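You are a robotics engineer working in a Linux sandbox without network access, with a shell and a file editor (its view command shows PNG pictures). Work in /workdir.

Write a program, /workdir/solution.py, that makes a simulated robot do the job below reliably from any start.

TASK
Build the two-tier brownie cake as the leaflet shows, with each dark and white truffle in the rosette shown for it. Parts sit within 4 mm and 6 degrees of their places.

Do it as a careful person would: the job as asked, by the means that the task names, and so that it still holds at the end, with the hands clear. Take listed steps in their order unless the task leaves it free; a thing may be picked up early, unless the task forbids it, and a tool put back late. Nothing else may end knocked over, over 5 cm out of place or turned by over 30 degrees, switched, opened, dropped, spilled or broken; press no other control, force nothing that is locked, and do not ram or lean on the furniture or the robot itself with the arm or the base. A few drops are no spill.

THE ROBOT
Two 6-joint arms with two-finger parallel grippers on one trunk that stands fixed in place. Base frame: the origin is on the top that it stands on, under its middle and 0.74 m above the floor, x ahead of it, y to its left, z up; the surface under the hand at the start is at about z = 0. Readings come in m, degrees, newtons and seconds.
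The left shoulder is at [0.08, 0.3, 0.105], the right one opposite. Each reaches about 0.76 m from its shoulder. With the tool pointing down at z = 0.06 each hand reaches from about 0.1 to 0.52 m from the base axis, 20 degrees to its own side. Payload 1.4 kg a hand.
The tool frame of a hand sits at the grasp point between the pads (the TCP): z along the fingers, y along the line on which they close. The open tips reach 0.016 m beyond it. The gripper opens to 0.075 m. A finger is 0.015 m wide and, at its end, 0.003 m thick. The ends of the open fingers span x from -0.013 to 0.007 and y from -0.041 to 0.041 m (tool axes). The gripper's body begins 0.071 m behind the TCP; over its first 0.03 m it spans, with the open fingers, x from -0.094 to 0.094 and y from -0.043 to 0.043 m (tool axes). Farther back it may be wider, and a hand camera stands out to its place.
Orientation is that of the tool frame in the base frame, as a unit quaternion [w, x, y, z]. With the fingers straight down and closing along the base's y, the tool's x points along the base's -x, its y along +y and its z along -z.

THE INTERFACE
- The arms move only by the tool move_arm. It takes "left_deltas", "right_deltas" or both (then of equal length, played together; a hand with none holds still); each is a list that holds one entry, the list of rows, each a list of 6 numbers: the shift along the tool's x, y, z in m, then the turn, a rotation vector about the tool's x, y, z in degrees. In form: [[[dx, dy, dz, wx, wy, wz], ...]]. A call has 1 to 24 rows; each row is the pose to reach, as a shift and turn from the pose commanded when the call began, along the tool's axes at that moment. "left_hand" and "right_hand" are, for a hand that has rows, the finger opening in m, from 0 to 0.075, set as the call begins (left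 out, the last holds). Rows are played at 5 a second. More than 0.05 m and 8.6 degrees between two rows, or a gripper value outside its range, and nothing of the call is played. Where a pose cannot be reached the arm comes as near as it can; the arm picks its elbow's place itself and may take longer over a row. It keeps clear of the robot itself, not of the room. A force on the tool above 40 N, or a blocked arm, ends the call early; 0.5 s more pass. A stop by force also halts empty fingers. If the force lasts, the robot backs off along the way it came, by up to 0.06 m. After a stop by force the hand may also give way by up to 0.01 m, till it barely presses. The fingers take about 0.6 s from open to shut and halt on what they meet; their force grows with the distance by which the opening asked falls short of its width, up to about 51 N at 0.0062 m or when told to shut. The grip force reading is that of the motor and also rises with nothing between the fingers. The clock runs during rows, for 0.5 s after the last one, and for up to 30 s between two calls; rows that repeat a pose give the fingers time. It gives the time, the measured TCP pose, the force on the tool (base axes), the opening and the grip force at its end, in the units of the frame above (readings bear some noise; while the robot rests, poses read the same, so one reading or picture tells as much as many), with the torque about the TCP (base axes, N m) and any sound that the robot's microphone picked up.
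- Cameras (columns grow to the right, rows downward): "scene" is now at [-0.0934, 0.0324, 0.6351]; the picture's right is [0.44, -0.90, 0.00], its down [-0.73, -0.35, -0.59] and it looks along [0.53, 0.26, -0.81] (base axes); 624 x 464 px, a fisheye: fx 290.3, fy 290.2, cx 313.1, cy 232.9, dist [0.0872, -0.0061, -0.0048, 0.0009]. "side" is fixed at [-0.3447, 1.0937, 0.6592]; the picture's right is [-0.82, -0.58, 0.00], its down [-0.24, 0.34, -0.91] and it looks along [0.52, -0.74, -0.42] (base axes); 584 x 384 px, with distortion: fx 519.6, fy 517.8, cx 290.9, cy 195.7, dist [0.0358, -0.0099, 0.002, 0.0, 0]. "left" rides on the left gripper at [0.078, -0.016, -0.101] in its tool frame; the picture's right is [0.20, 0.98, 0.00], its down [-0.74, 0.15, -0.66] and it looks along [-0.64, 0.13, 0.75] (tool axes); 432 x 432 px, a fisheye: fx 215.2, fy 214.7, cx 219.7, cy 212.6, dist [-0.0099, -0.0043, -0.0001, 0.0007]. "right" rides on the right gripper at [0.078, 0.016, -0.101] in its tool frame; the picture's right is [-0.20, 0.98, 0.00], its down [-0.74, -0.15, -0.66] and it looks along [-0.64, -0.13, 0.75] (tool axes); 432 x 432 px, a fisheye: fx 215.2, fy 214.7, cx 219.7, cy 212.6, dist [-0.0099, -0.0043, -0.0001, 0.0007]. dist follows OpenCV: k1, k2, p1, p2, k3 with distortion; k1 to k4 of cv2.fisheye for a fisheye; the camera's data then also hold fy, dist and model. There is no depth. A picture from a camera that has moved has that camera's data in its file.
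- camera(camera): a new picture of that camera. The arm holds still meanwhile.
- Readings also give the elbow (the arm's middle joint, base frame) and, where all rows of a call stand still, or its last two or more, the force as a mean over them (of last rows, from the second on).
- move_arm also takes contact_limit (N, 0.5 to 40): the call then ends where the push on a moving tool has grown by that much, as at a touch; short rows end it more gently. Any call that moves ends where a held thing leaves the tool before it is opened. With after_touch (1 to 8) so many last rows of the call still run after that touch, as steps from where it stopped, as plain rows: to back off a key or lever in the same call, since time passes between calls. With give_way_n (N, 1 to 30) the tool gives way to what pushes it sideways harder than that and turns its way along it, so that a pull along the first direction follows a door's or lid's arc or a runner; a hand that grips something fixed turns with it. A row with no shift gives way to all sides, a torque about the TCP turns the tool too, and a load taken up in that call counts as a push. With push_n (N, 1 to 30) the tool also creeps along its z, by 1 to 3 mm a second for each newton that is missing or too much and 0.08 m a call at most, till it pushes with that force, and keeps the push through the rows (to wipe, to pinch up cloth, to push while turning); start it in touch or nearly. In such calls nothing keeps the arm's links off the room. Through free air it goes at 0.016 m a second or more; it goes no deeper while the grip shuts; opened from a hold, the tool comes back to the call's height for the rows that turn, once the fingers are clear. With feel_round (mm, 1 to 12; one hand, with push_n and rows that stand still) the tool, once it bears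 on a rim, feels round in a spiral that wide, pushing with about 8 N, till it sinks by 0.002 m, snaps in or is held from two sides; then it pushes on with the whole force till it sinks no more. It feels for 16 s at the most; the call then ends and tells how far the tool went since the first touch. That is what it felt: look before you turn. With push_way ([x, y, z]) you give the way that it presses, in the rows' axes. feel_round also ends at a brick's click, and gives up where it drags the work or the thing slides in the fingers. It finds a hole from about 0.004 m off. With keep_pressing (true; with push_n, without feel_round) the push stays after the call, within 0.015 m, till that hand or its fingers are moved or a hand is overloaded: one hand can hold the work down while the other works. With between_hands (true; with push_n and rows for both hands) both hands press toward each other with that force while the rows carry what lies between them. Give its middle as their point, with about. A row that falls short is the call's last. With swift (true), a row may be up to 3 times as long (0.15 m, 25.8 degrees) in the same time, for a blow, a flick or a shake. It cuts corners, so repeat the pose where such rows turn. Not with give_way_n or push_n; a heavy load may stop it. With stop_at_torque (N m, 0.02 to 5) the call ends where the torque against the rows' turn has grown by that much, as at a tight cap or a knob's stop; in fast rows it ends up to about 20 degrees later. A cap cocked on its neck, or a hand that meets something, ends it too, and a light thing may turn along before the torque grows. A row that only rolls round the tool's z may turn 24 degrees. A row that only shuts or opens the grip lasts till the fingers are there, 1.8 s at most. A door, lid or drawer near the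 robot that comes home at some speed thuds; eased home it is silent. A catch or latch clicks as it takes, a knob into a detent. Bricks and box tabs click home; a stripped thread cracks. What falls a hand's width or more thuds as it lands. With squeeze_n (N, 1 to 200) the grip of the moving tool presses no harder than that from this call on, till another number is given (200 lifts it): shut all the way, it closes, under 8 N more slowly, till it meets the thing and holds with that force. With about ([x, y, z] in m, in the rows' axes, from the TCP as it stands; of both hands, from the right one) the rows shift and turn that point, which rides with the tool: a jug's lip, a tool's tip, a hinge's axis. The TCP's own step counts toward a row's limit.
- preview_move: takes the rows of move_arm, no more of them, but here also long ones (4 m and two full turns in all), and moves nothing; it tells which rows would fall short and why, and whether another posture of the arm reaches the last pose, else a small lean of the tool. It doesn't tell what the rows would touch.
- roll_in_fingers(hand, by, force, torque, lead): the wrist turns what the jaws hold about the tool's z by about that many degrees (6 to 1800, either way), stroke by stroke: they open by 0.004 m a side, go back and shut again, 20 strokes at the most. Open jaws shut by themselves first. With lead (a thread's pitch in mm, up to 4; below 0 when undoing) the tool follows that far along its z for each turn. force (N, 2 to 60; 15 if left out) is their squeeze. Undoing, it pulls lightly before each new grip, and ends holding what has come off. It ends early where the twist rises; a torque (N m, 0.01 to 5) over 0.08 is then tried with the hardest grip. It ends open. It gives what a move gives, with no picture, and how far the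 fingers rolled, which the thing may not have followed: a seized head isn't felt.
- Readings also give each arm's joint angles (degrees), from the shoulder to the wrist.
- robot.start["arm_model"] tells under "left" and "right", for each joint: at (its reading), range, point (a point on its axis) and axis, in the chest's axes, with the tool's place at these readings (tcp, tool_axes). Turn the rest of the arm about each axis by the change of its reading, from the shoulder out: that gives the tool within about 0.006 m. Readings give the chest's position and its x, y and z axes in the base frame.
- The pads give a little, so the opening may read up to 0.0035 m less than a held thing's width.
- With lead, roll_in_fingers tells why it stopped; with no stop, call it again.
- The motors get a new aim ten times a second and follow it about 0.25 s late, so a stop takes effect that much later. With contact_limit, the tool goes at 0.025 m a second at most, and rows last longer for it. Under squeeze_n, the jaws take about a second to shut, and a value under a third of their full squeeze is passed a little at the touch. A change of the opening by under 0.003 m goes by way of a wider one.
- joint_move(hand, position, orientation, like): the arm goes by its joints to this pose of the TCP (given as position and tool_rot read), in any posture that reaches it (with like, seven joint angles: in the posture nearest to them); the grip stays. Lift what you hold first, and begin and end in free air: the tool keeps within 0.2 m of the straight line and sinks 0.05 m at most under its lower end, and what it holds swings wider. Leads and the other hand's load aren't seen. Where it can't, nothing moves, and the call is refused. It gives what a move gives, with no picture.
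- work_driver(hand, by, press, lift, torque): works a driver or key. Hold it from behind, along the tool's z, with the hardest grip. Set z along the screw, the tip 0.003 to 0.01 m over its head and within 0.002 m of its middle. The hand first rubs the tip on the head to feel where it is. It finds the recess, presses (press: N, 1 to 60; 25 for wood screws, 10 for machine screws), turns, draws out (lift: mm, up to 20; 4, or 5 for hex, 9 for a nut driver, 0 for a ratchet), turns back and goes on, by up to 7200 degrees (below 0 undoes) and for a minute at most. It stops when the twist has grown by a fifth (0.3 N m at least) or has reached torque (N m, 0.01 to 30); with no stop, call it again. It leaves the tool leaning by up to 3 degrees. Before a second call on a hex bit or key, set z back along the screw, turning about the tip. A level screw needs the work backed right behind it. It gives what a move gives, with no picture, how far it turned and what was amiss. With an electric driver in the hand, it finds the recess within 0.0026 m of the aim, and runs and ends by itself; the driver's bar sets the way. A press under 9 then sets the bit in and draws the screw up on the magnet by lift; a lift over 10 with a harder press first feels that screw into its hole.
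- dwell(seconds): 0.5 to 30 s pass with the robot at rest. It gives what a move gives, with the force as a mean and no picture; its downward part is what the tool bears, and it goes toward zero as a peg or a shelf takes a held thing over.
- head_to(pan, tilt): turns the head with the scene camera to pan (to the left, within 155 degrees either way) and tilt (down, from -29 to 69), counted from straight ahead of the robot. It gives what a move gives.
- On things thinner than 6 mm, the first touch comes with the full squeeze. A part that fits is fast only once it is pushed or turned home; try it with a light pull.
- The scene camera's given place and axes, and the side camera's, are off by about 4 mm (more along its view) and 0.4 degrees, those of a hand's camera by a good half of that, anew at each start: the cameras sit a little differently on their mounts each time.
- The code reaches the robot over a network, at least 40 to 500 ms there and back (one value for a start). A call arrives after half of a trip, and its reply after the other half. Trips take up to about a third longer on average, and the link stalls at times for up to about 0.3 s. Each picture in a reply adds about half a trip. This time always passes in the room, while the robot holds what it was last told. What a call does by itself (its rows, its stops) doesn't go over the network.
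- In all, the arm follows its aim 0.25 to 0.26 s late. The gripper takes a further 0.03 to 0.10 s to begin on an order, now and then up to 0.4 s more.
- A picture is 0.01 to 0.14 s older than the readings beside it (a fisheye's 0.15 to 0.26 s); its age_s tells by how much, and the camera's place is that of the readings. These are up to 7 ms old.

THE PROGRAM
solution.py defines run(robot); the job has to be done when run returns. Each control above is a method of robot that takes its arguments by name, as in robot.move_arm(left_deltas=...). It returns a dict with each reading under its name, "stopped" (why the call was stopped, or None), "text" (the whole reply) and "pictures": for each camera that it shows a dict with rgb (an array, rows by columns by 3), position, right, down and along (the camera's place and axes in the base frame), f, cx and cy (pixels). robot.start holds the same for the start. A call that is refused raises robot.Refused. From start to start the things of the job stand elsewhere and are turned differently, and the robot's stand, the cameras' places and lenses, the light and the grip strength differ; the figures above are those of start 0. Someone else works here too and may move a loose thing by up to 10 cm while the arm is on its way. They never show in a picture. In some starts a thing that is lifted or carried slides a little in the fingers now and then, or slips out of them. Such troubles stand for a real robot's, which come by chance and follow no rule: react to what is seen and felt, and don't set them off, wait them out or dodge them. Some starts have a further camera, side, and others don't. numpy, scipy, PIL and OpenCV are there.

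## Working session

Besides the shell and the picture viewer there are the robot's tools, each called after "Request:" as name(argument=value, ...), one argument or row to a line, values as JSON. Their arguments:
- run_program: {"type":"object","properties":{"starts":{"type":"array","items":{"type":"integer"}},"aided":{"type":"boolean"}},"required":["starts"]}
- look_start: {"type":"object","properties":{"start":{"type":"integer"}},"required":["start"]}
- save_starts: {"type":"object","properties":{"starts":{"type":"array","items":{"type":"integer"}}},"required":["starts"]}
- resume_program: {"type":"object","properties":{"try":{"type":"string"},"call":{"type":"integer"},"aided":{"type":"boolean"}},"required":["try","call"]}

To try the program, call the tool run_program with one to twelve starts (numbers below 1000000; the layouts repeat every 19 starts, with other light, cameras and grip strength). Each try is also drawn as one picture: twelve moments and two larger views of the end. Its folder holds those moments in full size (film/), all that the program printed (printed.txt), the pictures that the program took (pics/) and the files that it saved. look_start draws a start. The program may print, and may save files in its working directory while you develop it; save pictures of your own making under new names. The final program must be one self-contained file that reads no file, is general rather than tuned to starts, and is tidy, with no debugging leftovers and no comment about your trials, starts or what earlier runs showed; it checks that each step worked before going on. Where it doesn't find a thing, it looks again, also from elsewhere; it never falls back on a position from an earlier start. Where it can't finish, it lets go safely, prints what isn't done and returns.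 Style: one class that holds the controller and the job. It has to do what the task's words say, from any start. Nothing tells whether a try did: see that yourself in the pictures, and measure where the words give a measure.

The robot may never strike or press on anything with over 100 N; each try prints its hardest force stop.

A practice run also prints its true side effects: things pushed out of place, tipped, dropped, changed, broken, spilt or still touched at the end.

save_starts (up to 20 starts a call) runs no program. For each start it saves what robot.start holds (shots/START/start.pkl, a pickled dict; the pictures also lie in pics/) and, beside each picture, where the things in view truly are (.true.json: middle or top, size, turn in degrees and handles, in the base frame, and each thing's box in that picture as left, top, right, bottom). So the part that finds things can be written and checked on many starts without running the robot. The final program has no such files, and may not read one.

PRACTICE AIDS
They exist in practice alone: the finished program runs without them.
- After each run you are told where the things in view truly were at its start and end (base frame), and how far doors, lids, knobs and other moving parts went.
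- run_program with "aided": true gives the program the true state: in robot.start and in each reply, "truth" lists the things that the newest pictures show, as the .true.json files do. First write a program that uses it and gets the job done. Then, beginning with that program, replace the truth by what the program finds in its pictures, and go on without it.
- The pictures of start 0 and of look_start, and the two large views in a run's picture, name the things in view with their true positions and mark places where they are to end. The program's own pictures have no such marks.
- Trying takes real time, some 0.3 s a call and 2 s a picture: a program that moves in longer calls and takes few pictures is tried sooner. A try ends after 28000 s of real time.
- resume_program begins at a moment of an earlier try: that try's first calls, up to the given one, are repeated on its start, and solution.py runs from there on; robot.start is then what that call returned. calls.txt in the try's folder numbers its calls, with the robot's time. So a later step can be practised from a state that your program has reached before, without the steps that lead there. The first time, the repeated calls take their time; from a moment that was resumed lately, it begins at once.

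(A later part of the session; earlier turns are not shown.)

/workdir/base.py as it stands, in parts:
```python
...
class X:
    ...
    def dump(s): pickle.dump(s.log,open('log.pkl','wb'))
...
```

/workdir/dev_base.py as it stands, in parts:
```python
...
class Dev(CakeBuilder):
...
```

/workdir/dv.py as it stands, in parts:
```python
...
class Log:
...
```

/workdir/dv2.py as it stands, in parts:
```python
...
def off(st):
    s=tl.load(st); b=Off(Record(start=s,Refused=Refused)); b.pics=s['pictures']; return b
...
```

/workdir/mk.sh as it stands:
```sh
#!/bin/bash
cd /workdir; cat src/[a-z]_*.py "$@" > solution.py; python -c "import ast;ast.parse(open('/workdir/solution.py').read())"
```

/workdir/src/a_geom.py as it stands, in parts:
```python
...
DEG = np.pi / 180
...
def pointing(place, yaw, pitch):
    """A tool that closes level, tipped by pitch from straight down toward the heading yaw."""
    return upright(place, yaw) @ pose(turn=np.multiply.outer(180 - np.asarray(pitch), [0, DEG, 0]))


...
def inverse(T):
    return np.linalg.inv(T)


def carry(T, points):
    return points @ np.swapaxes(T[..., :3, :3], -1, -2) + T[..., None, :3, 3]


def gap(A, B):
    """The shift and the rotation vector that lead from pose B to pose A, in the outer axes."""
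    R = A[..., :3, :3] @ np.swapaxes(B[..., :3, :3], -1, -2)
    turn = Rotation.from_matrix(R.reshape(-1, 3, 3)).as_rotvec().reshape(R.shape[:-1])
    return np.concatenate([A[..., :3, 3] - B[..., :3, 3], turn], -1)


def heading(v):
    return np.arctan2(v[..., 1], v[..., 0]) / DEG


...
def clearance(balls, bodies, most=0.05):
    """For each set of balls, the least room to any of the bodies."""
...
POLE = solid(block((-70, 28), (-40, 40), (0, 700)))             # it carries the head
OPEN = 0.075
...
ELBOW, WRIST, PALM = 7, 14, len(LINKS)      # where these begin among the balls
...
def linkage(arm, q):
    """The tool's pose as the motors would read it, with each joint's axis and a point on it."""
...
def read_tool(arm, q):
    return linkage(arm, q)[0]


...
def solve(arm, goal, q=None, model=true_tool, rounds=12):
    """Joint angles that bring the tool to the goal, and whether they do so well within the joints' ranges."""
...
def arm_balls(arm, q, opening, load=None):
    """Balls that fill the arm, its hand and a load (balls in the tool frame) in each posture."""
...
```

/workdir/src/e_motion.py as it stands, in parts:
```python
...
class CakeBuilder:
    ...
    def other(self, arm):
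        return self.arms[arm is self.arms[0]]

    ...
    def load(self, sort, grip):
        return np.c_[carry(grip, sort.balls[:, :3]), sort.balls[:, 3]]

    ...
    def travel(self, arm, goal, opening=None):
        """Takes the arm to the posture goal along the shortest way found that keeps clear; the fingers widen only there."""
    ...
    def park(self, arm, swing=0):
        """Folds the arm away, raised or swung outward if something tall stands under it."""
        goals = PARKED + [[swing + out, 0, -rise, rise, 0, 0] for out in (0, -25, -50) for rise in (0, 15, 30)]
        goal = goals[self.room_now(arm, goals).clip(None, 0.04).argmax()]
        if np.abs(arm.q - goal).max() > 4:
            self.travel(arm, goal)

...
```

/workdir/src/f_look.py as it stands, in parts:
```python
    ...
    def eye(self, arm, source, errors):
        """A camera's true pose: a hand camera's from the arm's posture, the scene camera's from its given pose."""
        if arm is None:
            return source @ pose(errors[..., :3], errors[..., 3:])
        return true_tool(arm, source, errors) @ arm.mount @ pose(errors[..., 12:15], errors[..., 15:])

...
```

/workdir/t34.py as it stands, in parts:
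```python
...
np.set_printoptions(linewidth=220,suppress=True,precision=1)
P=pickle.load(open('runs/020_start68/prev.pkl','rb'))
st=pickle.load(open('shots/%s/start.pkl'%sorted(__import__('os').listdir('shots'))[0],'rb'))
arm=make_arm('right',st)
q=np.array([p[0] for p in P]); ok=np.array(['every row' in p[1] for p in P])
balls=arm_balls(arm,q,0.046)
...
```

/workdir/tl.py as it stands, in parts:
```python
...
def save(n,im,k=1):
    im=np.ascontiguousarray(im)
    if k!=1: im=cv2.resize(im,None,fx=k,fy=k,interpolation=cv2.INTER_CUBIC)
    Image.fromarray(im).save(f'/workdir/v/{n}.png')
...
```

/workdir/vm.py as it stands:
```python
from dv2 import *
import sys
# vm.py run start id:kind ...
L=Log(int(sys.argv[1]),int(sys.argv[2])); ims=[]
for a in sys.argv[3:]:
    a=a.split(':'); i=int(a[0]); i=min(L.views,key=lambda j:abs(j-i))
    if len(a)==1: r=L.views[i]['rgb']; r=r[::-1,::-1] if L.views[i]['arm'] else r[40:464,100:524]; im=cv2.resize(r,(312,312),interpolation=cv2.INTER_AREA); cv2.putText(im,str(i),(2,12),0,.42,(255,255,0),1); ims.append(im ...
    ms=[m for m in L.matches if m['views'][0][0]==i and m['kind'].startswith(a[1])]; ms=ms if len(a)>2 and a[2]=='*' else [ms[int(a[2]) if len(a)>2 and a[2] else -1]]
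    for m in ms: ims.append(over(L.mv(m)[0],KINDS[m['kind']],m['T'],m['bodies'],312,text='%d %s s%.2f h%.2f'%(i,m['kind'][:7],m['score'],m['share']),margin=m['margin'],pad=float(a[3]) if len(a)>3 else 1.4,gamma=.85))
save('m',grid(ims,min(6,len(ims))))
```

```bash
cd /workdir && python vm.py 21 110 54 54:pillar:0:2 54:pillar:1:2 62:pillar:0:2 10:pillar:0:3 && python - <<'E'
from dv2 import *
L=Log(21,110)
for i in (10,54,62): print([ (t[0],(t[1][:3,3]*1e3).round(),heading(t[1][:3,0]).round()) for t in L.views[i]['things'] if t[1] is not None and t[0] in('pillar rack','cake')])
print([(m['score'],m['share'],m['T'][:3,3],heading(m['T'][:3,0]),heading(m['guess'][:3,0])) for m in L.matches if m['views'][0][0]==10 and m['kind']=='pillar rack'])
E
```

```text
[]
[('cake', array([272., 159.,   0.]), np.float64(93.0)), ('pillar rack', array([458., 382.,   0.]), np.float64(6.0))]
[('cake', array([273., 160.,   0.]), np.float64(93.0)), ('pillar rack', array([459., 381.,   0.]), np.float64(6.0))]
[(np.float64(0.33662566609989303), np.float64(1.0), array([ 0.368, -0.227,  0.   ]), np.float64(-11.566600500055495), np.float64(-9.999999999999998)), (np.float64(0.6268747335964023), np.float64(0.65625), array([0.456, 0.379, 0.   ]), np.float64(7.787193391089351), np.float64(19.999999999999996)), (np.float64(0.23660685135877302), np.float64(1.0), array([ 0.177, -0.21 ,  0.   ]), np.float64(28.67364753765781), np.float64(29.999999999999996))]
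```

View /workdir/v/m.png

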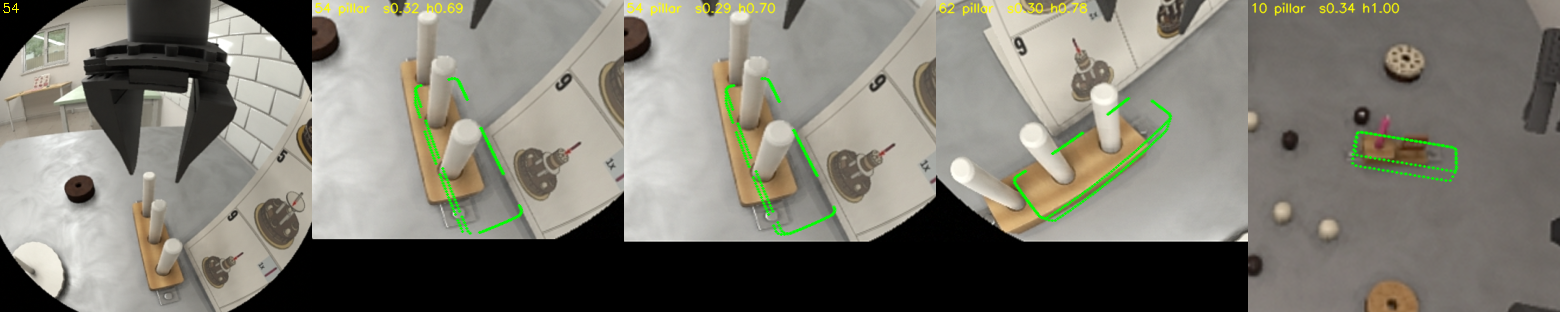

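```bash
cd /workdir && cat > x6.py <<'E'
def run(robot):
    b = Dev(robot); g = np.random.default_rng(1); out = []
    def test(A, Q, n, tag):
        ok = (Q > A.limits[:, 0] + 2).all(1) & (Q < A.limits[:, 1] - 2).all(1)
        for x in Q[ok][:n]:
            path = np.linspace(A.aim, x, 5)[1:]
            rows = gap(inverse(read_tool(A, A.aim)) @ read_tool(A, path), np.eye(4)) / ([1] * 3 + [DEG] * 3)
            try: t = robot.preview_move(**{A.name + '_deltas': [rows.tolist()]})['text']
            except Exception as e: t = 'ERR ' + str(e)
            out.append((tag, A.name, x, b.other(A).motors.copy(), A.aim.copy(), t))
    def ik(A, T):
        q, _ = solve(A, T, model=read_tool, rounds=20); return q[np.abs(gap(T, read_tool(A, q))).max(1) < 1e-3]
    L, R = b.arms; b.park(L); b.park(R); N = 8000
    b.travel(R, solve(R, pointing(np.array([.3, -.3, .15]), 0, 0))[0])
    r = g.uniform(.05, .11, N); test(R, ik(R, pointing(np.c_[.06 + r, -.3 + 0 * r, g.uniform(.01, .06, N)], g.uniform(-70, 70, N), g.uniform(-55, 10, N))), 400, 'base')
    r = g.uniform(.12, .22, N); test(R, ik(R, pointing(np.c_[.06 + r, -.3 + 0 * r, g.uniform(.02, .12, N)], g.uniform(-60, 60, N), g.uniform(-10, 40, N))), 300, 'cam')
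    b.travel(R, solve(R, pointing(np.array([.2, -.08, .17]), 50, 0))[0])
    test(R, ik(R, pointing(np.c_[g.uniform(.03, .16, N), g.uniform(-.16, .08, N), g.uniform(.015, .12, N)], g.uniform(-20, 170, N), g.uniform(-20, 50, N))), 500, 'pole')
    b.travel(R, solve(R, pointing(np.array([.22, .08, .17]), 60, 20))[0])
    test(R, ik(R, pointing(np.c_[g.uniform(.05, .2, N), g.uniform(.08, .3, N), g.uniform(.015, .1, N)], g.uniform(30, 140, N), g.uniform(0, 72, N))), 400, 'mate')
    pickle.dump(out, open('prev.pkl', 'wb')); print(len(out))
E
./mk.sh dev_base.py x6.py
```

```text
(no output)
```

Request:
run_program(
  starts=[68],
  aided=true,
)

```text
start 68: the program ran to its end; ended at 524 s after 1610 calls; force stops 0; side effects: none; picture: runs/022_start68/film.png
truly, at the start (base frame, m): glazed brownie cake middle [0.334, 0.135, 0.031], turned -91.0 degrees; cake pillar middle [0.46, 0.46, 0.052], turned -90.0 degrees; cake pillar middle [0.46, 0.415, 0.052], turned -90.0 degrees; cake pillar middle [0.46, 0.37, 0.052], turned -90.0 degrees; tier plate middle [0.328, 0.347, 0.031], turned 39.0 degrees; brownie layer middle [0.181, 0.368, 0.01], turned 112.0 degrees; coffee sponge layer middle [0.299, -0.111, 0.01], turned -105.0 degrees; iced top layer middle [0.509, 0.084, 0.013], turned 103.0 degrees; pink candle middle [0.385, -0.195, 0.039], turned -90.0 degrees; chocolate plaque middle [0.385, -0.244, 0.022], turned -90.0 degrees; dark truffle middle [0.45, -0.022, 0.011], turned -156.0 degrees; white truffle middle [0.428, -0.357, 0.011], turned -11.0 degrees; dark truffle middle [0.59, -0.06, 0.011], turned 141.0 degrees; white truffle middle [0.246, -0.33, 0.011], turned 98.0 degrees; dark truffle middle [0.435, -0.122, 0.011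], turned -21.0 degrees; white truffle middle [0.251, -0.229, 0.011], turned -19.0 degrees
truly, at the end (base frame, m): glazed brownie cake middle [0.334, 0.135, 0.031], turned -91.0 degrees; cake pillar middle [0.46, 0.46, 0.052], turned -90.0 degrees; cake pillar middle [0.46, 0.415, 0.052], turned -90.0 degrees; cake pillar middle [0.46, 0.37, 0.052], turned -90.0 degrees; tier plate middle [0.328, 0.347, 0.031], turned 39.0 degrees; brownie layer middle [0.181, 0.368, 0.01], turned 112.0 degrees; coffee sponge layer middle [0.299, -0.111, 0.01], turned -105.0 degrees; iced top layer middle [0.509, 0.084, 0.013], turned 103.0 degrees; pink candle middle [0.385, -0.195, 0.039], turned -90.0 degrees; chocolate plaque middle [0.385, -0.244, 0.022], turned -90.0 degrees; dark truffle middle [0.45, -0.022, 0.011], turned -156.0 degrees; white truffle middle [0.428, -0.357, 0.011], turned -11.0 degrees; dark truffle middle [0.59, -0.06, 0.011], turned 141.0 degrees; white truffle middle [0.246, -0.33, 0.011], turned 98.0 degrees; dark truffle middle [0.435, -0.122, 0.011], turned -21.0 degrees; white truffle middle [0.251, -0.229, 0.011], turned -19.0 degrees
1600
```

```bash
cd /workdir && ./mk.sh dev_base.py && cat > t42.py <<'E'
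from dv2 import *
import pickle,re,collections
from scipy.optimize import minimize
np.set_printoptions(linewidth=220,suppress=True,precision=1)
P=pickle.load(open('runs/022_start68/prev.pkl','rb'))
P0=pickle.load(open('runs/020_start68/prev.pkl','rb'))
b=off(68%19); R=b.arms[1]; Lf=b.arms[0]
c=collections.Counter((p[0],re.sub(r'[-\d.]+','#',p[5])[:110]) for p in P)
for k,v in sorted(c.items()): print(v,k)
D={}
for tag in('base','cam','pole','mate'):
    S=[p for p in P if p[0]==tag]
    q=np.array([p[2] for p in S]); t=[p[5] for p in S]
    if tag=='cam': q=np.vstack([q,[p[0] for p in P0]]); t+=[p[1] for p in P0]
    ok=np.array(['every row' in x for x in t]); sh=np.array([float((re.findall(r'short by ([\d.]+)',x) or [0])[0]) for x in t])
    only4=np.array([('short: row 4 (' in x) or 'every row' in x for x in t])
    D[tag]=q,ok,sh,only4; print(tag,len(q),ok.sum(),only4.sum())
pickle.dump((D,[p for p in P if p[0]=='mate'][0][3]),open('F.pkl','wb'))
E
python t42.py
```

```text
111 ('base', 'every row is in reach')
222 ('base', "right hand would fall short: row # (row #: the arm would meet the robot's body; short by # m and # degrees; no")
67 ('base', "right hand would fall short: row #, # (row #: the arm would meet the robot's body; short by # m and # degrees;")
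242 ('cam', 'every row is in reach')
43 ('cam', "right hand would fall short: row # (row #: the arm would meet the robot's body; short by # m and # degrees; no")
15 ('cam', "right hand would fall short: row #, # (row #: the arm would meet the robot's body; short by # m and # degrees;")
236 ('mate', 'every row is in reach')
39 ('mate', 'right hand would fall short: row # (row #: the arm would meet the other arm; short by # m and # degrees; no cl')
1 ('mate', "right hand would fall short: row # (row #: the arm would meet the robot's body; short by # m and # degrees; an")
78 ('mate', "right hand would fall short: row # (row #: the arm would meet the robot's body; short by # m and # degrees; no")
25 ('mate', 'right hand would fall short: row #, # (row #: the arm would meet the other arm; short by # m and # degrees; no')
21 ('mate', "right hand would fall short: row #, # (row #: the arm would meet the robot's body; short by # m and # degrees;")
361 ('pole', 'every row is in reach')
2 ('pole', "right hand would fall short: row # (row #: the arm would meet the robot's body; short by # m and # degrees; an")
110 ('pole', "right hand would fall short: row # (row #: the arm would meet the robot's body; short by # m and # degrees; no")
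27 ('pole', "right hand would fall short: row #, # (row #: the arm would meet the robot's body; short by # m and # degrees;")
base 400 111 333
cam 800 504 741
pole 500 361 473
mate 400 236 354
```

```bash
cd /workdir && cat > t43.py <<'E'
from dv2 import *
import pickle
from scipy.optimize import minimize
np.set_printoptions(linewidth=220,suppress=True,precision=1)
D,mq=pickle.load(open('F.pkl','rb')); b=off(68%19); R=b.arms[1]; Lf=b.arms[0]
def seg(p,a,c):
    d=c-a; t=(((p-a)*d).sum(-1)/(d*d).sum(-1)).clip(0,1); return np.linalg.norm(p-a-t[...,None]*d,axis=-1)
q=np.vstack([D[k][0][D[k][3]] for k in('base','cam')]); ok=np.r_[tuple(D[k][1][D[k][3]] for k in('base','cam'))]
T,ax,pts=linkage(R,q); T=T.copy(); T[:,:3,3]*=1e3; pts=pts*1e3
def model(x,split=False):
    cam=carry(T,x[None,:3])[:,0]
    dc=seg(cam,pts[:,1],pts[:,2])-x[3]
    # palm as rail: capsule along y at (x4,z5), half length x6
    rail=carry(T,np.c_[np.full(9,x[4]),np.linspace(-1,1,9)*x[6],np.full(9,x[5])])
    dp=np.linalg.norm(rail-pts[:,1,None],axis=-1).min(1)-x[7]
    rail2=carry(T,np.c_[np.linspace(x[8],x[9],9),np.zeros(9),np.full(9,x[10])])
    dq=np.linalg.norm(rail2-pts[:,1,None],axis=-1).min(1)-x[11]
    return np.array([dc,dp,dq]) if split else np.min([dc,dp,dq],0)
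def loss(x): return np.logaddexp(0,-np.where(ok,1,-1)*model(x)/1.5).sum()
best=None
g=np.random.default_rng(0)
for i in range(6):
    r=minimize(loss,np.array([84,15,-108,60,-10,-82,40,85,-75,0,-100,85.])+g.normal(0,6,12)*(i>0),method='Powell')
    print(round(r.fun),r.x,((model(r.x)>0)!=ok).sum())
    if best is None or r.fun<best.fun: best=r
m=model(best.x,True); print(np.bincount(m.argmin(0)[~ok]))
bad=((m.min(0)>0)!=ok)
for k in np.flatnonzero(bad)[:40]: print(ok[k],q[k],m[:,k])
E
python t43.py
```

```text
140 [  76.    19.4 -127.9   66.1  -16.8  -62.3   36.    78.4  -76.4  -34.2 -171.2  111. ] 49
139 [  75.8   19.4 -127.7   66.2  -17.   -62.2   35.9   78.5  -75.8  -22.5 -186.3  111.1] 48
139 [  76.4   19.3 -127.2   65.6  -16.6  -62.    36.3   78.1  -76.   -19.9 -190.6  112.2] 51
190 [  75.3   19.1 -128.8   66.9   13.1 -209.2    9.   110.7  -44.3  -41.3  -67.4  115.1] 61
149 [  76.    19.2 -127.6   66.1  -17.   -66.1   35.5   79.4  -72.4  -54.2 -107.1   81. ] 50
149 [  76.2   19.1 -127.5   65.9  -17.   -66.    35.7   79.3  -71.2  -51.5  -99.1   89.3] 51
[237 220   2]
True [-10.9 -28.6 145.2  67.3  88.9  16. ] [-2.2 -3.  45.8]
False [-34.5  12.1 136.3  74.4  78.1  12.5] [15.7 12.4 81.5]
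False [ -3.5  -5.2 135.9  67.3  88.8   3.6] [ 0.2 41.6 83.3]
True [ 31.7   9.2 134.9  72.8 103.1 -16.8] [-2.1 21.4 87.9]
True [ 15.6  -1.6 133.1  74.   95.9 -12.2] [-4.3 30.4 94.2]
False [-38.   13.9 136.5  78.9  79.1   9.3] [ 7.   2.3 80.4]
False [-42.9  16.8 139.2  70.6  76.6  12.4] [11.6 10.1 70.4]
False [-23.7  16.  135.3  75.6  82.8   6.7] [ 3.9 18.8 85. ]
True [-22.1   4.4 142.3  64.7  83.8  10.1] [-2.3 17.8 58.2]
True [ -2.   -7.2 133.7  73.5  89.3   1.8] [-0.7 34.9 91.3]
False [-36.3  18.4 138.1  73.6  80.3   8.1] [ 2.3  9.8 74.2]
True [ -9.6 -27.9 143.6  68.7  88.9  14. ] [-3.4  0.7 52.3]
False [-29.6  13.7 136.3  77.   81.6   7.8] [ 3.6  9.6 81.1]
False [-34.1  14.6 135.2  79.4  79.6   8.9] [ 8.7  7.6 85.7]
True [ 21.5  12.7 131.4  77.4  98.5  -9.5] [ -3.   29.8 100.3]
False [-36.5  21.7 134.2  76.3  77.    9.9] [15.6 18.5 89.6]
False [-40.   18.2 138.7  74.1  79.8   8.1] [ 1.1  5.5 71.7]
True [-18.8   3.  139.6  69.6  84.5   8.7] [-1.2 16.  68.5]
True [-21.8 -13.2 142.   70.4  84.5  15.5] [ 5.8 -1.  58.9]
False [  8.4  15.1 130.2  77.7  93.3  -3.5] [  0.5  39.5 104.8]
True [ -9.9 -31.  143.1  69.4  89.5  18. ] [ 4.9 -1.1 54.6]
True [-17.1   2.7 137.   75.8  85.2   6.7] [-1.8 11.4 78.1]
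True [-18.5  -2.3 141.3  68.2  84.8   9.9] [-2.7 12.  61.8]
False [ -2.7 -25.8 143.   57.5  91.2  12.3] [ 0.  38.5 57.1]
False [ -0.2 -16.9 142.1  46.4  90.2   1.5] [ 0.7 79.9 65.4]
False [ -7.7 -40.9 140.4  57.2  74.9 -31.2] [ 1.1 46.1 68.7]
False [  0.5 -32.1 149.3  47.4  95.4  18.8] [ 0.5 43.3 34.5]
True [  0.8 -30.1 150.8  31.4  92.1   3.9] [-2.7 90.4 36.9]
False [ -4.4 -32.7 141.4  47.3  79.2 -22.8] [ 2.4 73.1 69.1]
False [ 14.8 -56.6 146.4  58.5 109.6  28.4] [ 4.3 24.4 41.4]
False [ -0.8 -31.3 136.3  57.7  85.7 -13.6] [ 1.8 66.7 85. ]
False [  6.9  -8.8 135.6  59.8  91.8 -15.7] [ 3.6 59.7 87.6]
False [ -1.6 -18.6 138.3  58.9  90.1   5.3] [ 2.8 56.4 75.8]
False [  0.5  -8.6 135.2  62.9  90.2  -1. ] [ 1.7 58.5 87.3]
True [ -5.5 -38.6 145.8  67.   92.   18.8] [-0.2 -4.1 43.3]
False [ 62.1  -3.7 152.6  59.3 127.9 -48.9] [36.9  5.9 24.9]
True [-18.7 -31.8 140.5  71.2  90.5  75.9] [114.5  -1.5  75.5]
False [  7.4 -32.3 141.1  67.8  81.9 -67.3] [61.9  1.1 69.9]
False [-50.9 -30.6 149.6  68.1  62.8  74.8] [117.4   1.1  36.4]
True [ 15.5  -6.3 131.7  76.6  95.7 -13.8] [-1.4 29.6 99.7]
```

```bash
cd /workdir && cat > t44.py <<'E'
exec(open('t43.py').read().split('best=None')[0])
x=np.array([76.,19.4,-127.9,66.1,-16.8,-62.3,36.,78.4,-76.4,-34.2,-171.2,0])
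m=model(x,True); r=T[:,0,3]-60
for k in np.argsort(r):
    if r[k]<88 and (ok[k] or m[:2,k].min()>0): print(ok[k],'r %.0f z %.0f'%(r[k],T[k,2,3]),(T[k,:3,2]*100).round(),q[k],m[:2,k],carry(T[k],x[None,:3])[0])
E
python t44.py
```

```text
False r 55 z 39 [-47.  63. -62.] [-40.   18.2 138.7  74.1  79.8   8.1] [1.  5.5] [ 163.  -330.8  177.6]
False r 58 z 36 [-51.  58. -63.] [-36.3  18.4 138.1  73.6  80.3   8.1] [2.2 9.9] [ 165.9 -325.6  175.9]
False r 61 z 49 [-56.  48. -67.] [-29.6  13.7 136.3  77.   81.6   7.8] [3.7 9.6] [ 166.7 -313.7  191.3]
False r 63 z 57 [-47.  61. -64.] [-38.   13.9 136.5  78.9  79.1   9.3] [6.9 2.3] [ 168.2 -327.3  197. ]
True r 63 z 16 [-50.  47. -73.] [-30.2  15.6 139.9  67.2  81.5   9.1] [ 2.  20.1] [ 159.9 -307.7  161.2]
False r 64 z 42 [-61.  41. -68.] [-23.7  16.  135.3  75.6  82.8   6.7] [ 4.  18.8] [ 170.7 -307.4  184.2]
True r 64 z 26 [-68.  46. -58.] [-24.5  26.8 133.6  73.8  82.3   5.5] [ 7.7 31.5] [ 185.4 -317.6  162.1]
True r 65 z 51 [-53.  25. -81.] [-17.1   2.7 137.   75.8  85.2   6.7] [-1.7 11.4] [ 144.9 -288.   199.3]
False r 66 z 57 [-51.  57. -64.] [-34.1  14.6 135.2  79.4  79.6   8.9] [8.7 7.6] [ 173.1 -323.2  197.9]
True r 66 z 28 [-63.  47. -62.] [-26.3  23.6 134.5  73.3  81.6   6.6] [ 7.8 27.9] [ 180.9 -316.7  166.4]
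True r 67 z 12 [-50.  36. -79.] [-24.3  11.7 140.7  65.1  82.9   9.1] [ 0.2 23.5] [ 153.5 -295.4  159.2]
True r 69 z 15 [-44.  30. -85.] [-22.1   4.4 142.3  64.7  83.8  10.1] [-2.4 17.7] [ 142.3 -285.7  164. ]
True r 70 z 31 [-47.  26. -84.] [-18.8   3.  139.6  69.6  84.5   8.7] [-1.2 15.9] [ 143.8 -285.3  180. ]
False r 70 z 29 [-36.  65. -67.] [-42.9  16.8 139.2  70.6  76.6  12.4] [11.5 10.1] [ 168.9 -329.5  171. ]
True r 71 z 30 [-40.  23. -89.] [-18.5  -2.3 141.3  68.2  84.8   9.9] [-2.7 11.9] [ 134.1 -279.3  179.1]
True r 72 z 42 [-29.  20. -93.] [-20.2 -12.2 142.3  70.1  85.   13.3] [0.5 0.1] [ 121.7 -269.5  188.3]
True r 72 z 61 [-34.  10. -94.] [-10.  -13.1 138.1  75.4  87.5   6.7] [-5.6  8.4] [ 112.4 -273.8  207.5]
False r 74 z 65 [-38.  50. -78.] [-35.1   2.3 136.1  79.3  79.   13.9] [16.4  1.1] [ 162.1 -305.5  212.5]
True r 74 z 15 [-59.  45. -67.] [-25.3  23.2 134.9  69.4  81.2   8. ] [11.8 36.1] [ 180.8 -311.4  156.5]
True r 74 z 73 [-71.  28. -64.] [-14.9  15.5 128.9  85.2  84.7   4.5] [10.1 28.8] [ 186.3 -300.2  214.1]
True r 75 z 44 [-27.  21. -94.] [-21.8 -13.2 142.   70.4  84.5  15.5] [ 5.7 -1.1] [ 125.2 -267.6  190. ]
True r 75 z 17 [-57.  55. -62.] [-30.2  26.3 134.   70.8  79.2   8.6] [15.5 35.4] [ 187.5 -323.4  155.4]
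False r 76 z 42 [-48.  64. -60.] [-36.5  21.7 134.2  76.3  77.    9.9] [15.6 18.5] [ 185.6 -333.7  178.9]
True r 77 z 17 [-35.  58. -74.] [-39.2  13.8 140.4  66.5  77.   14.7] [15.  16.2] [ 168.7 -315.4  163.2]
False r 77 z 43 [-43.  55. -72.] [-34.5  12.1 136.3  74.4  78.1  12.5] [15.6 12.4] [ 173.7 -315.1  187.6]
True r 77 z 56 [-37.  17. -91.] [-14.1  -8.1 137.2  74.5  85.9   9.2] [ 2.1 13. ] [ 129.2 -275.1  204. ]
True r 78 z 76 [-22.   7. -97.] [ -9.6 -20.6 136.4  77.3  87.9   8.9] [ 1.1 10.8] [ 102.2 -267.3  217.5]
True r 79 z 41 [-24.  14. -96.] [-16.1 -15.2 142.3  68.9  86.1  13.6] [0.6 4.2] [ 116.5 -264.7  185.6]
True r 79 z 37 [-50.  33. -80.] [-21.3   7.7 136.1  72.2  82.7   9.9] [ 9.2 22.1] [ 162.2 -292.3  185.3]
True r 79 z 51 [-65.   7. -76.] [ -3.8  11.3 131.3  77.8  88.7   1.6] [ 2.8 34.6] [ 165.9 -283.3  197.8]
True r 79 z 74 [-40.  23. -89.] [-17.5  -6.2 133.4  79.9  84.6  10.5] [11.7 16.3] [ 141.7 -279.2  222.8]
True r 79 z 37 [-55.  39. -74.] [-22.7  13.9 134.2  73.8  81.8   9. ] [12.2 27. ] [ 175.1 -301.4  182.7]
True r 80 z 57 [-69. -28. -66.] [ 14.5  17.8 129.1  81.3  95.6  -5. ] [ 0.1 34.9] [ 174.5 -265.2  198.7]
True r 80 z 60 [-45.  26. -85.] [-18.1  -0.5 134.4  77.   84.    9.8] [ 9.9 18.2] [ 151.1 -284.   208.5]
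True r 80 z 58 [-64.   2. -77.] [ -1.1   9.7 130.6  79.3  89.6   0.4] [ 2.3 34.8] [ 163.8 -281.3  204.9]
True r 81 z 33 [-77.   6. -64.] [ -3.   24.7 128.8  76.9  88.8   1. ] [ 9.4 48.8] [ 191.9 -284.7  173. ]
True r 81 z 27 [-70.  38. -61.] [-18.8  27.2 129.6  75.5  82.5   5.8] [16.8 45.2] [ 199.4 -309.3  165.2]
True r 81 z 44 [-54.  29. -79.] [-17.8   8.9 133.7  74.8  83.6   8.2] [10.3 27.5] [ 167.  -291.7  191.9]
True r 82 z 47 [-44.  50. -75.] [-31.3   9.5 135.3  75.3  78.7  13.1] [18.3 14.9] [ 174.4 -307.7  193.7]
True r 82 z 44 [  -6.    3. -100.] [-10.9 -28.6 145.2  67.3  88.9  16. ] [-2.4 -3.1] [  91.5 -252.5  176.9]
True r 82 z 51 [-15.   9. -98.] [-14.7 -22.7 142.2  70.1  87.1  16.5] [5.5 0.1] [ 107.5 -255.9  190.1]
True r 82 z 22 [-33.  21. -92.] [-18.4  -4.1 142.3  64.4  84.5  13. ] [ 3.  17.2] [ 136.2 -273.1  169.3]
True r 82 z 48 [-33.  40. -85.] [-30.7  -1.4 138.2  73.2  79.9  17. ] [19.5  5.7] [ 158.6 -289.1  197.1]
False r 83 z 47 [-67. -16. -73.] [  8.4  15.1 130.2  77.7  93.3  -3.5] [ 0.7 39.6] [ 169.6 -273.9  192.4]
True r 84 z 20 [-59.  14. -79.] [ -8.   14.  134.4  68.9  87.    3.9] [ 4.4 43.2] [ 164.8 -285.   167.5]
True r 84 z 50 [  -7.    3. -100.] [ -9.6 -27.9 143.6  68.7  88.9  14. ] [-3.5  0.6] [  91.1 -255.9  183.3]
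True r 84 z 42 [-13.   6. -99.] [-11.2 -23.1 144.   66.9  88.1  13.9] [-3.   3.9] [ 100.7 -258.   178.9]
True r 84 z 70 [-28.   9. -96.] [ -9.  -14.6 135.2  76.3  87.6   7.9] [ 2.9 18.8] [ 116.5 -271.1  215. ]
True r 84 z 32 [-31.  27. -91.] [-23.4  -4.8 141.   67.3  82.7  16.4] [12.4 11.2] [ 145.1 -274.8  179.7]
True r 85 z 71 [-47.  33. -82.] [-21.6   2.4 131.6  80.6  82.2  11.2] [18.3 21.6] [ 165.7 -291.1  218.8]
True r 85 z 30 [-28.  19. -94.] [-18.4  -9.1 142.1  65.9  84.7  15. ] [ 6.3 12.2] [ 132.2 -267.9  176.3]
True r 86 z 67 [-50.  12. -86.] [ -8.2   0.6 131.1  79.2  87.1   4.8] [ 7.1 31.5] [ 151.  -281.4  216.1]
True r 86 z 58 [-36.  60. -71.] [-38.1   9.8 134.8  78.   75.5  15.3] [24.9  9.5] [ 180.9 -320.4  202.3]
True r 86 z 44 [-34.  74. -58.] [-43.5  21.4 134.7  76.1  72.6  13.1] [23.1 15. ] [ 188.8 -345.7  180.7]
True r 86 z 50 [-35.  28. -89.] [-22.1  -4.2 136.9  73.   82.7  14.8] [16.1 13.8] [ 150.1 -278.2  198.9]
True r 86 z 50 [-56. -38. -74.] [ 21.5  12.7 131.4  77.4  98.5  -9.5] [-2.9 29.8] [ 160.1 -267.3  195.9]
True r 87 z 59 [  -8.    5. -100.] [-12.2 -26.8 141.2  70.9  88.3  17.6] [8.5 2. ] [ 101.8 -251.7  193.8]
True r 87 z 56 [  -2.    1. -100.] [ -9.9 -31.  143.1  69.4  89.5  18. ] [ 4.8 -1.1] [  92.  -248.8  185.4]
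True r 87 z 31 [-77.  25. -58.] [-11.8  29.6 126.2  78.4  84.8   3.7] [19.  55.2] [ 210.2 -300.3  167.5]
True r 87 z 43 [   5.   -3. -100.] [ -7.9 -36.  147.3  65.7  91.1  20.2] [ 0.9 -6.9] [  83.  -243.7  166.4]
True r 87 z 53 [-37.  44. -82.] [-30.2   2.4 135.7  75.   79.   16.3] [23.4 12.3] [ 168.9 -295.4  201. ]
True r 88 z 41 [-28.  71. -65.] [-45.2  16.6 136.8  73.8  72.2  15.8] [24.9 10.4] [ 183.4 -338.1  182.1]
True r 88 z 41 [-68.  36. -64.] [-17.9  23.2 128.2  78.5  82.4   6.4] [19.  43.9] [ 201.  -306.1  181.5]
True r 88 z 57 [-44.  41. -80.] [-26.6   5.4 133.4  77.   80.   13.6] [21.7 19.3] [ 173.1 -297.1  204.5]
True r 88 z 13 [-70. -39. -60.] [ 18.8  30.9 128.4  73.1  98.2  -6.2] [ 8.8 56.6] [ 187.5 -255.9  150.7]
```

```bash
cd /workdir && cat > t45.py <<'E'
exec(open('t43.py').read().split('q=np.vstack')[0])
P=pickle.load(open('runs/022_start68/prev.pkl','rb'))
q=np.vstack([D[k][0] for k in('pole','mate')]); ok=np.r_[D['pole'][1],D['mate'][1]]; o4=np.r_[D['pole'][3],D['mate'][3]]
oth=np.array(['other arm' in p[5] for p in P if p[0] in('pole','mate')])
R.errors[:]=0
balls=arm_balls(R,q,OPEN)
pole=clearance(balls,[POLE],.2)*1e3
mate=arm_balls(Lf,mq,OPEN); mate=mate[mate[:,3]>.012]
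apart=((cdist(balls[...,:3].reshape(-1,3),mate[:,:3])-mate[:,3]).min(1).reshape(balls.shape[:-1])-balls[...,3]).min(1)*1e3
col=(seg(balls[...,:3],Lf.points[0]*[1,1,0],Lf.points[0])-balls[...,3]).min(1)*1e3
print('pole');
for lo in range(-20,60,5): s=(pole>=lo)&(pole<lo+5)&(apart>45)&(col>80)&o4; print(lo,s.sum(),ok[s].sum())
print('apart');
for lo in range(-20,60,5): s=(apart>=lo)&(apart<lo+5)&(pole>40)&o4; print(lo,s.sum(),ok[s].sum(),oth[s].sum())
print('col');
for lo in range(0,100,5): s=(col>=lo)&(col<lo+5)&(pole>40)&(apart>20)&o4; print(lo,s.sum(),ok[s].sum(),oth[s].sum())
for k in np.flatnonzero(~ok&o4&(pole>15)&(apart>25)):
    d=np.array([(balls[k,:,:3]@POLE.planes[:,:3].T+POLE.planes[:,3]).max(1)-balls[k,:,3]])[0]; i=d.argmin()
    print(q[k],'pole %.0f apart %.0f col %.0f'%(pole[k],apart[k],col[k]),oth[k],i-PALM,balls[k,i]*1e3)
E
python t45.py
```

```text
pole
-20 33 22
-15 27 19
-10 38 31
-5 34 33
0 37 32
5 25 25
10 32 31
15 26 25
20 26 25
25 27 26
30 39 39
35 31 28
40 33 31
45 26 25
50 20 18
55 18 17
apart
-20 0 0 0
-15 0 0 0
-10 1 0 1
-5 0 0 0
0 0 0 0
5 1 1 0
10 1 1 0
15 2 2 0
20 2 2 0
25 4 3 0
30 1 1 0
35 1 1 0
40 2 2 0
45 2 1 0
50 3 3 0
55 4 4 0
col
0 0 0 0
5 0 0 0
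10 0 0 0
15 0 0 0
20 0 0 0
25 0 0 0
30 0 0 0
35 0 0 0
40 0 0 0
45 0 0 0
50 0 0 0
55 1 0 0
60 1 1 0
65 0 0 0
70 3 2 0
75 1 1 0
80 1 1 0
85 1 1 0
90 1 1 0
95 2 2 0
[101.3 -24.  149.8  51.4 127.5  85.5] pole 29 apart 310 col 376 False -1 [  23.2 -114.1  179.1   45. ]
[ 89.3 -42.  146.2  51.   80.2 -20.2] pole 35 apart 319 col 378 False 140 [ 68.3 -77.1 152.1   5. ]
[ 82.2 -20.6 145.1  57.6 102.2  99.9] pole 17 apart 309 col 376 False -1 [  87.3 -102.   187.2   45. ]
[ 79.1 -28.8 145.4  63.2  85.5  91.7] pole 40 apart 332 col 395 False -1 [  93.9 -124.7  206.1   45. ]
[ 83.6 -61.3 167.8  33.4 114.   25.8] pole 57 apart 346 col 395 False 77 [  97.8 -106.2  113.5   12.5]
[ 58.5 -19.4 144.9  44.7  84.9 -27.4] pole 64 apart 334 col 378 False 71 [ 104.5 -111.    72.2   12.5]
[ 61.4 -32.  152.4  51.4  60.8 -73.3] pole 50 apart 331 col 379 False 140 [ 83.  -90.8 110.5   5. ]
[ 66.4 -35.2 143.4  46.   86.1  -8. ] pole 46 apart 311 col 370 False 72 [ 85.3 -98.5 126.5  12.5]
[ 91.5 -43.6 138.5  54.2  87.6  -4. ] pole 42 apart 320 col 397 False 85 [  4.7 -86.9 198.1   5. ]
[ 86.9 -40.2 147.9  51.1  82.9 -17.8] pole 50 apart 329 col 382 False -1 [  69.1 -135.4  234.2   45. ]
[ 61.4 -15.2 140.1  49.2  88.8 -11.7] pole 64 apart 317 col 361 False 73 [ 105.  -113.2   75.1   12.5]
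[ 72.8  36.1 100.5 -10.8  50.8 -24.5] pole 47 apart 49 col 72 False -10 [ 111.9 -132.2  318.3   45. ]
[ 75.8  31.   95.9   7.3  60.1 -25.8] pole 34 apart 43 col 84 False -9 [ 107.  -114.3  379.2   45. ]
[ 73.8  27.4 116.8 -19.2  50.9 -23.8] pole 40 apart 76 col 107 False -9 [ 113.  -117.9  374.5   45. ]
[ 79.9  19.5 116.  -12.3  57.5 -19.4] pole 23 apart 51 col 87 False -7 [ 96.5 -95.3 337.6  45. ]
[80.  29.  95.9 18.6 85.1 -6.6] pole 24 apart 33 col 92 False -8 [ 97.4 -87.5 361.5  45. ]
[ 75.7  27.6 107.4 -12.5  64.  -15.6] pole 36 apart 45 col 77 False -9 [ 105.5 -121.3  381.3   45. ]
[81.2 53.7 46.5 79.3 90.5 42.7] pole 18 apart 25 col 81 False -11 [  91.1 -100.   239.    45. ]
[ 71.2  40.5  87.9  -3.   41.5 -28. ] pole 49 apart 25 col 56 False -10 [ 121.7 -118.8  305.9   45. ]
[ 76.8  28.5  98.   21.8  48.4 -47.2] pole 36 apart 42 col 96 False -8 [109.  -91.3 360.7  45. ]
[ 82.3  31.6  86.1  34.9  83.8 -11.7] pole 17 apart 33 col 96 False -8 [ 90. -80. 364.  45.]
[ 75.4  32.4  88.3  18.   65.5 -25.3] pole 36 apart 36 col 89 False -9 [ 108.6 -114.2  379.2   45. ]
[ 75.6  24.9 111.   -3.3  38.2 -35.9] pole 37 apart 51 col 87 False -8 [ 110.3 -103.8  356.7   45. ]
```

```bash
cd /workdir && cat > t46.py <<'E'
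exec(open('t45.py').read().split("print('pole')")[0])
T,ax,pts=linkage(R,q); T=T.copy(); T[:,:3,3]*=1e3; pts=pts*1e3
x=np.array([76.,19.4,-127.9,66.1,-16.8,-62.3,36.,78.4,-76.4,-34.2,-171.2,0])
exec('def model'+open('t43.py').read().split('def model')[1].split('def loss')[0])
self_=model(x,True)[:2].min(0)
use=o4&~oth&(self_>8)
print(use.sum(),(~ok&use).sum())
cam=carry(T,x[None,:3])[:,0]
im=np.full((700,1500,3),255,np.uint8)
for j,(nm,p) in enumerate((('cam',cam),('tcp',T[:,:3,3]),('wrist',pts[:,4]),('palm',carry(T,np.array([[-40,0,-80.]]))[:,0]))):
    o=np.array([100+370*j,300]); 
    cv2.putText(im,nm,(o[0],20),0,.6,(0,0,0)); cv2.drawMarker(im,tuple(o.tolist()),(0,0,0))
    for k in np.flatnonzero(use): cv2.circle(im,tuple((o+p[k,:2]*[1,-1]).astype(int).tolist()),3,(0,160,0) if ok[k] else (255,0,0),-1 if not ok[k] else 1)
save('a',im)
E
python t46.py
```

```text
779 184
```

View /workdir/v/a.png

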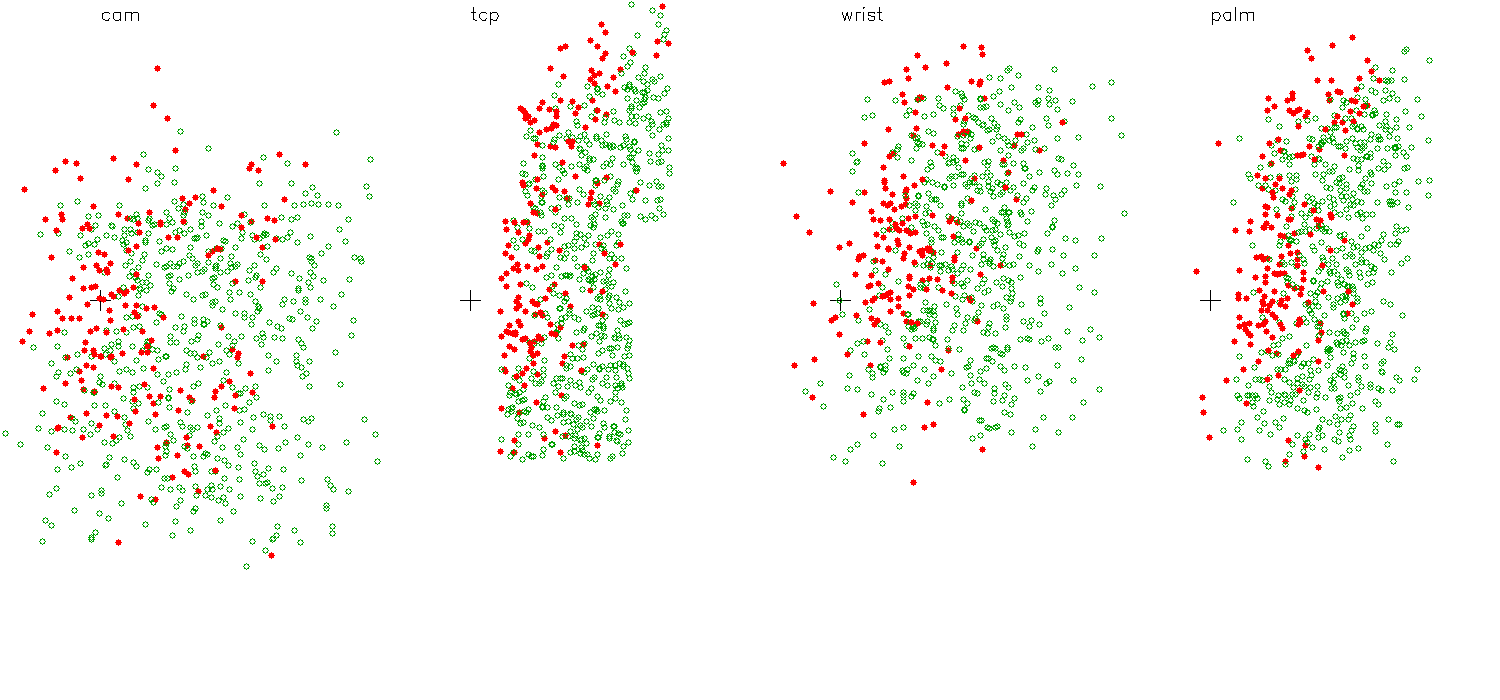

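```bash
cd /workdir && cat > t47.py <<'E'
exec(open('t46.py').read().split("im=np.full")[0])
q,ok,T,pts,balls,cam=q[use],ok[use],T[use],pts[use],balls[use]*1e3,cam[use]
G=[cam[:,None],carry(T,np.c_[np.full(3,-17),[-36,0,36],np.full(3,-62)]),carry(T,np.array([[0,-40,10],[0,40,10.]])),carry(T,np.array([[-44,0,-120],[-44,0,-180.]])),balls[:,WRIST:PALM,:3],balls[:,8:WRIST,:3],balls[:,:8,:3]]
names='cam rail tips hand wrist fore upper'.split()
def mod(x,split=False):
    r=x[:7]; A=x[7:13].reshape(2,3); B=np.array([[x[13],x[14],0],[x[13],x[14],x[15]]])
    d=np.array([[seg(g,a,c).min(1)-ri-ro for g,ri in zip(G,r)] for (a,c),ro in((A,0),(B,x[16]))])
    return d if split else d.min((0,1))
def loss(x): return np.log1p(np.logaddexp(0,-np.where(ok,1,-1)*mod(x)/2.5)).sum()
g=np.random.default_rng(0); best=None
for i in range(5):
    x0=np.array([60,60,30,60,60,60,60, 0,0,0,0,0,500, 60,300,100,20.])+g.normal(0,10,17)*(i>0)
    r=minimize(loss,x0,method='Powell',options=dict(maxfev=9000)); print(round(r.fun),r.x,((mod(r.x)>0)!=ok).sum(),flush=True)
    if best is None or r.fun<best.fun: best=r
d=mod(best.x,True).reshape(14,-1); print(np.bincount(d.argmin(0)[~ok&(d.min(0)<0)],minlength=14).reshape(2,7))
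for k in np.flatnonzero(~ok&(d.min(0)>5)): print(q[k],'%.0f'%d[:,k].min(),d[:,k].argmin(),T[k,:3,3],cam[k])
E
python t47.py
```

```text
779 184
77 [  47.5   64.6   35.8  101.5   76.8  -35.4   14.4   40.5   -3.2  -19.2 -105.7    1.9  331.4   37.   245.1  -18.1   50.8] 40
77 [  54.3   70.4   42.3  107.8   84.8  112.8   59.    44.1   -1.9  -47.3 -122.2   -2.7  348.4   34.6  247.8 -144.9   47.4] 40
75 [  52.9   67.5   40.4  104.6   80.9   31.2   47.4   21.3   -1.9   16.5 -141.1   -0.9  395.7   50.   233.1   20.5   24.3] 40
75 [  52.6   67.7   40.1  104.    80.7  110.    67.    21.8   -1.5   15.4 -118.3   -3.5  342.7   44.   235.4   18.3   29.8] 39
117 [  57.2   59.6   59.7   98.2   44.7  -34.3   55.6    1.6    0.6   21.9 -120.4  -20.6  420.5   66.5  253.7  327.6  -10.7] 66
[[37 27 16 22  7  2  0]
 [ 3  6 42  0  0  0  0]]
[101.3 -24.  149.8  51.4 127.5  85.5] 49 4 [  95.2 -135.8   18.6] [ -43.4 -152.4   73.6]
[ 82.2 -20.6 145.1  57.6 102.2  99.9] 35 0 [  74.9 -139.    16.8] [-16.2 -89.8 125.4]
[ 90.3  -7.7 117.4  54.8  82.4 -25.3] 11 3 [ 55.3 -38.   97.5] [  87.7 -145.5  197. ]
[ 73.3  12.2 113.5  54.8  88.7  69.8] 10 0 [100.9  -6.7  29.5] [ 26.9   8.2 159.2]
[ 79.1 -28.8 145.4  63.2  85.5  91.7] 64 0 [  30.9 -151.1   43.7] [ -29.1 -117.8  177.1]
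[ 83.6 -61.3 167.8  33.4 114.   25.8] 95 1 [ 128.  -145.9   15.3] [  18.3 -242.1   50.3]
[ 85.2   9.3 111.3  52.   96.1  39. ] 6 2 [75.3  1.5 47.9] [ -5.7 -54.1 161.3]
[113.4 -14.3 141.4  56.6  94.1 -47.7] 16 4 [  44.9 -152.6   25.5] [  98.6 -191.3  160.1]
[ 61.4 -32.  152.4  51.4  60.8 -73.3] 106 3 [  90.3 -152.5   17.5] [ 171.9 -255.6   89.8]
[89.5 26.7 91.7 60.6 95.3 78. ] 7 2 [35.6 78.5 33.7] [-54.2  80.  153.9]
[ 81.8 -39.6 160.6   9.9  89.6  -0.3] 18 2 [ 94.2 -56.8  43.1] [  55.4 -199.3   69.3]
[ 87.9 -12.3 134.9  48.1  90.3   1.9] 22 3 [  66.7 -102.4   37.1] [  40.7 -196.4  151. ]
[ 86.1   0.4 115.1  54.8  74.  -58.3] 11 3 [ 70.1 -13.   72.7] [152.5 -92.5 169.7]
[ 78.9  -7.2 137.7  47.9  56.1 -87.2] 5 2 [ 46.5 -76.6  16.6] [ 172.8 -126.6   80.2]
```

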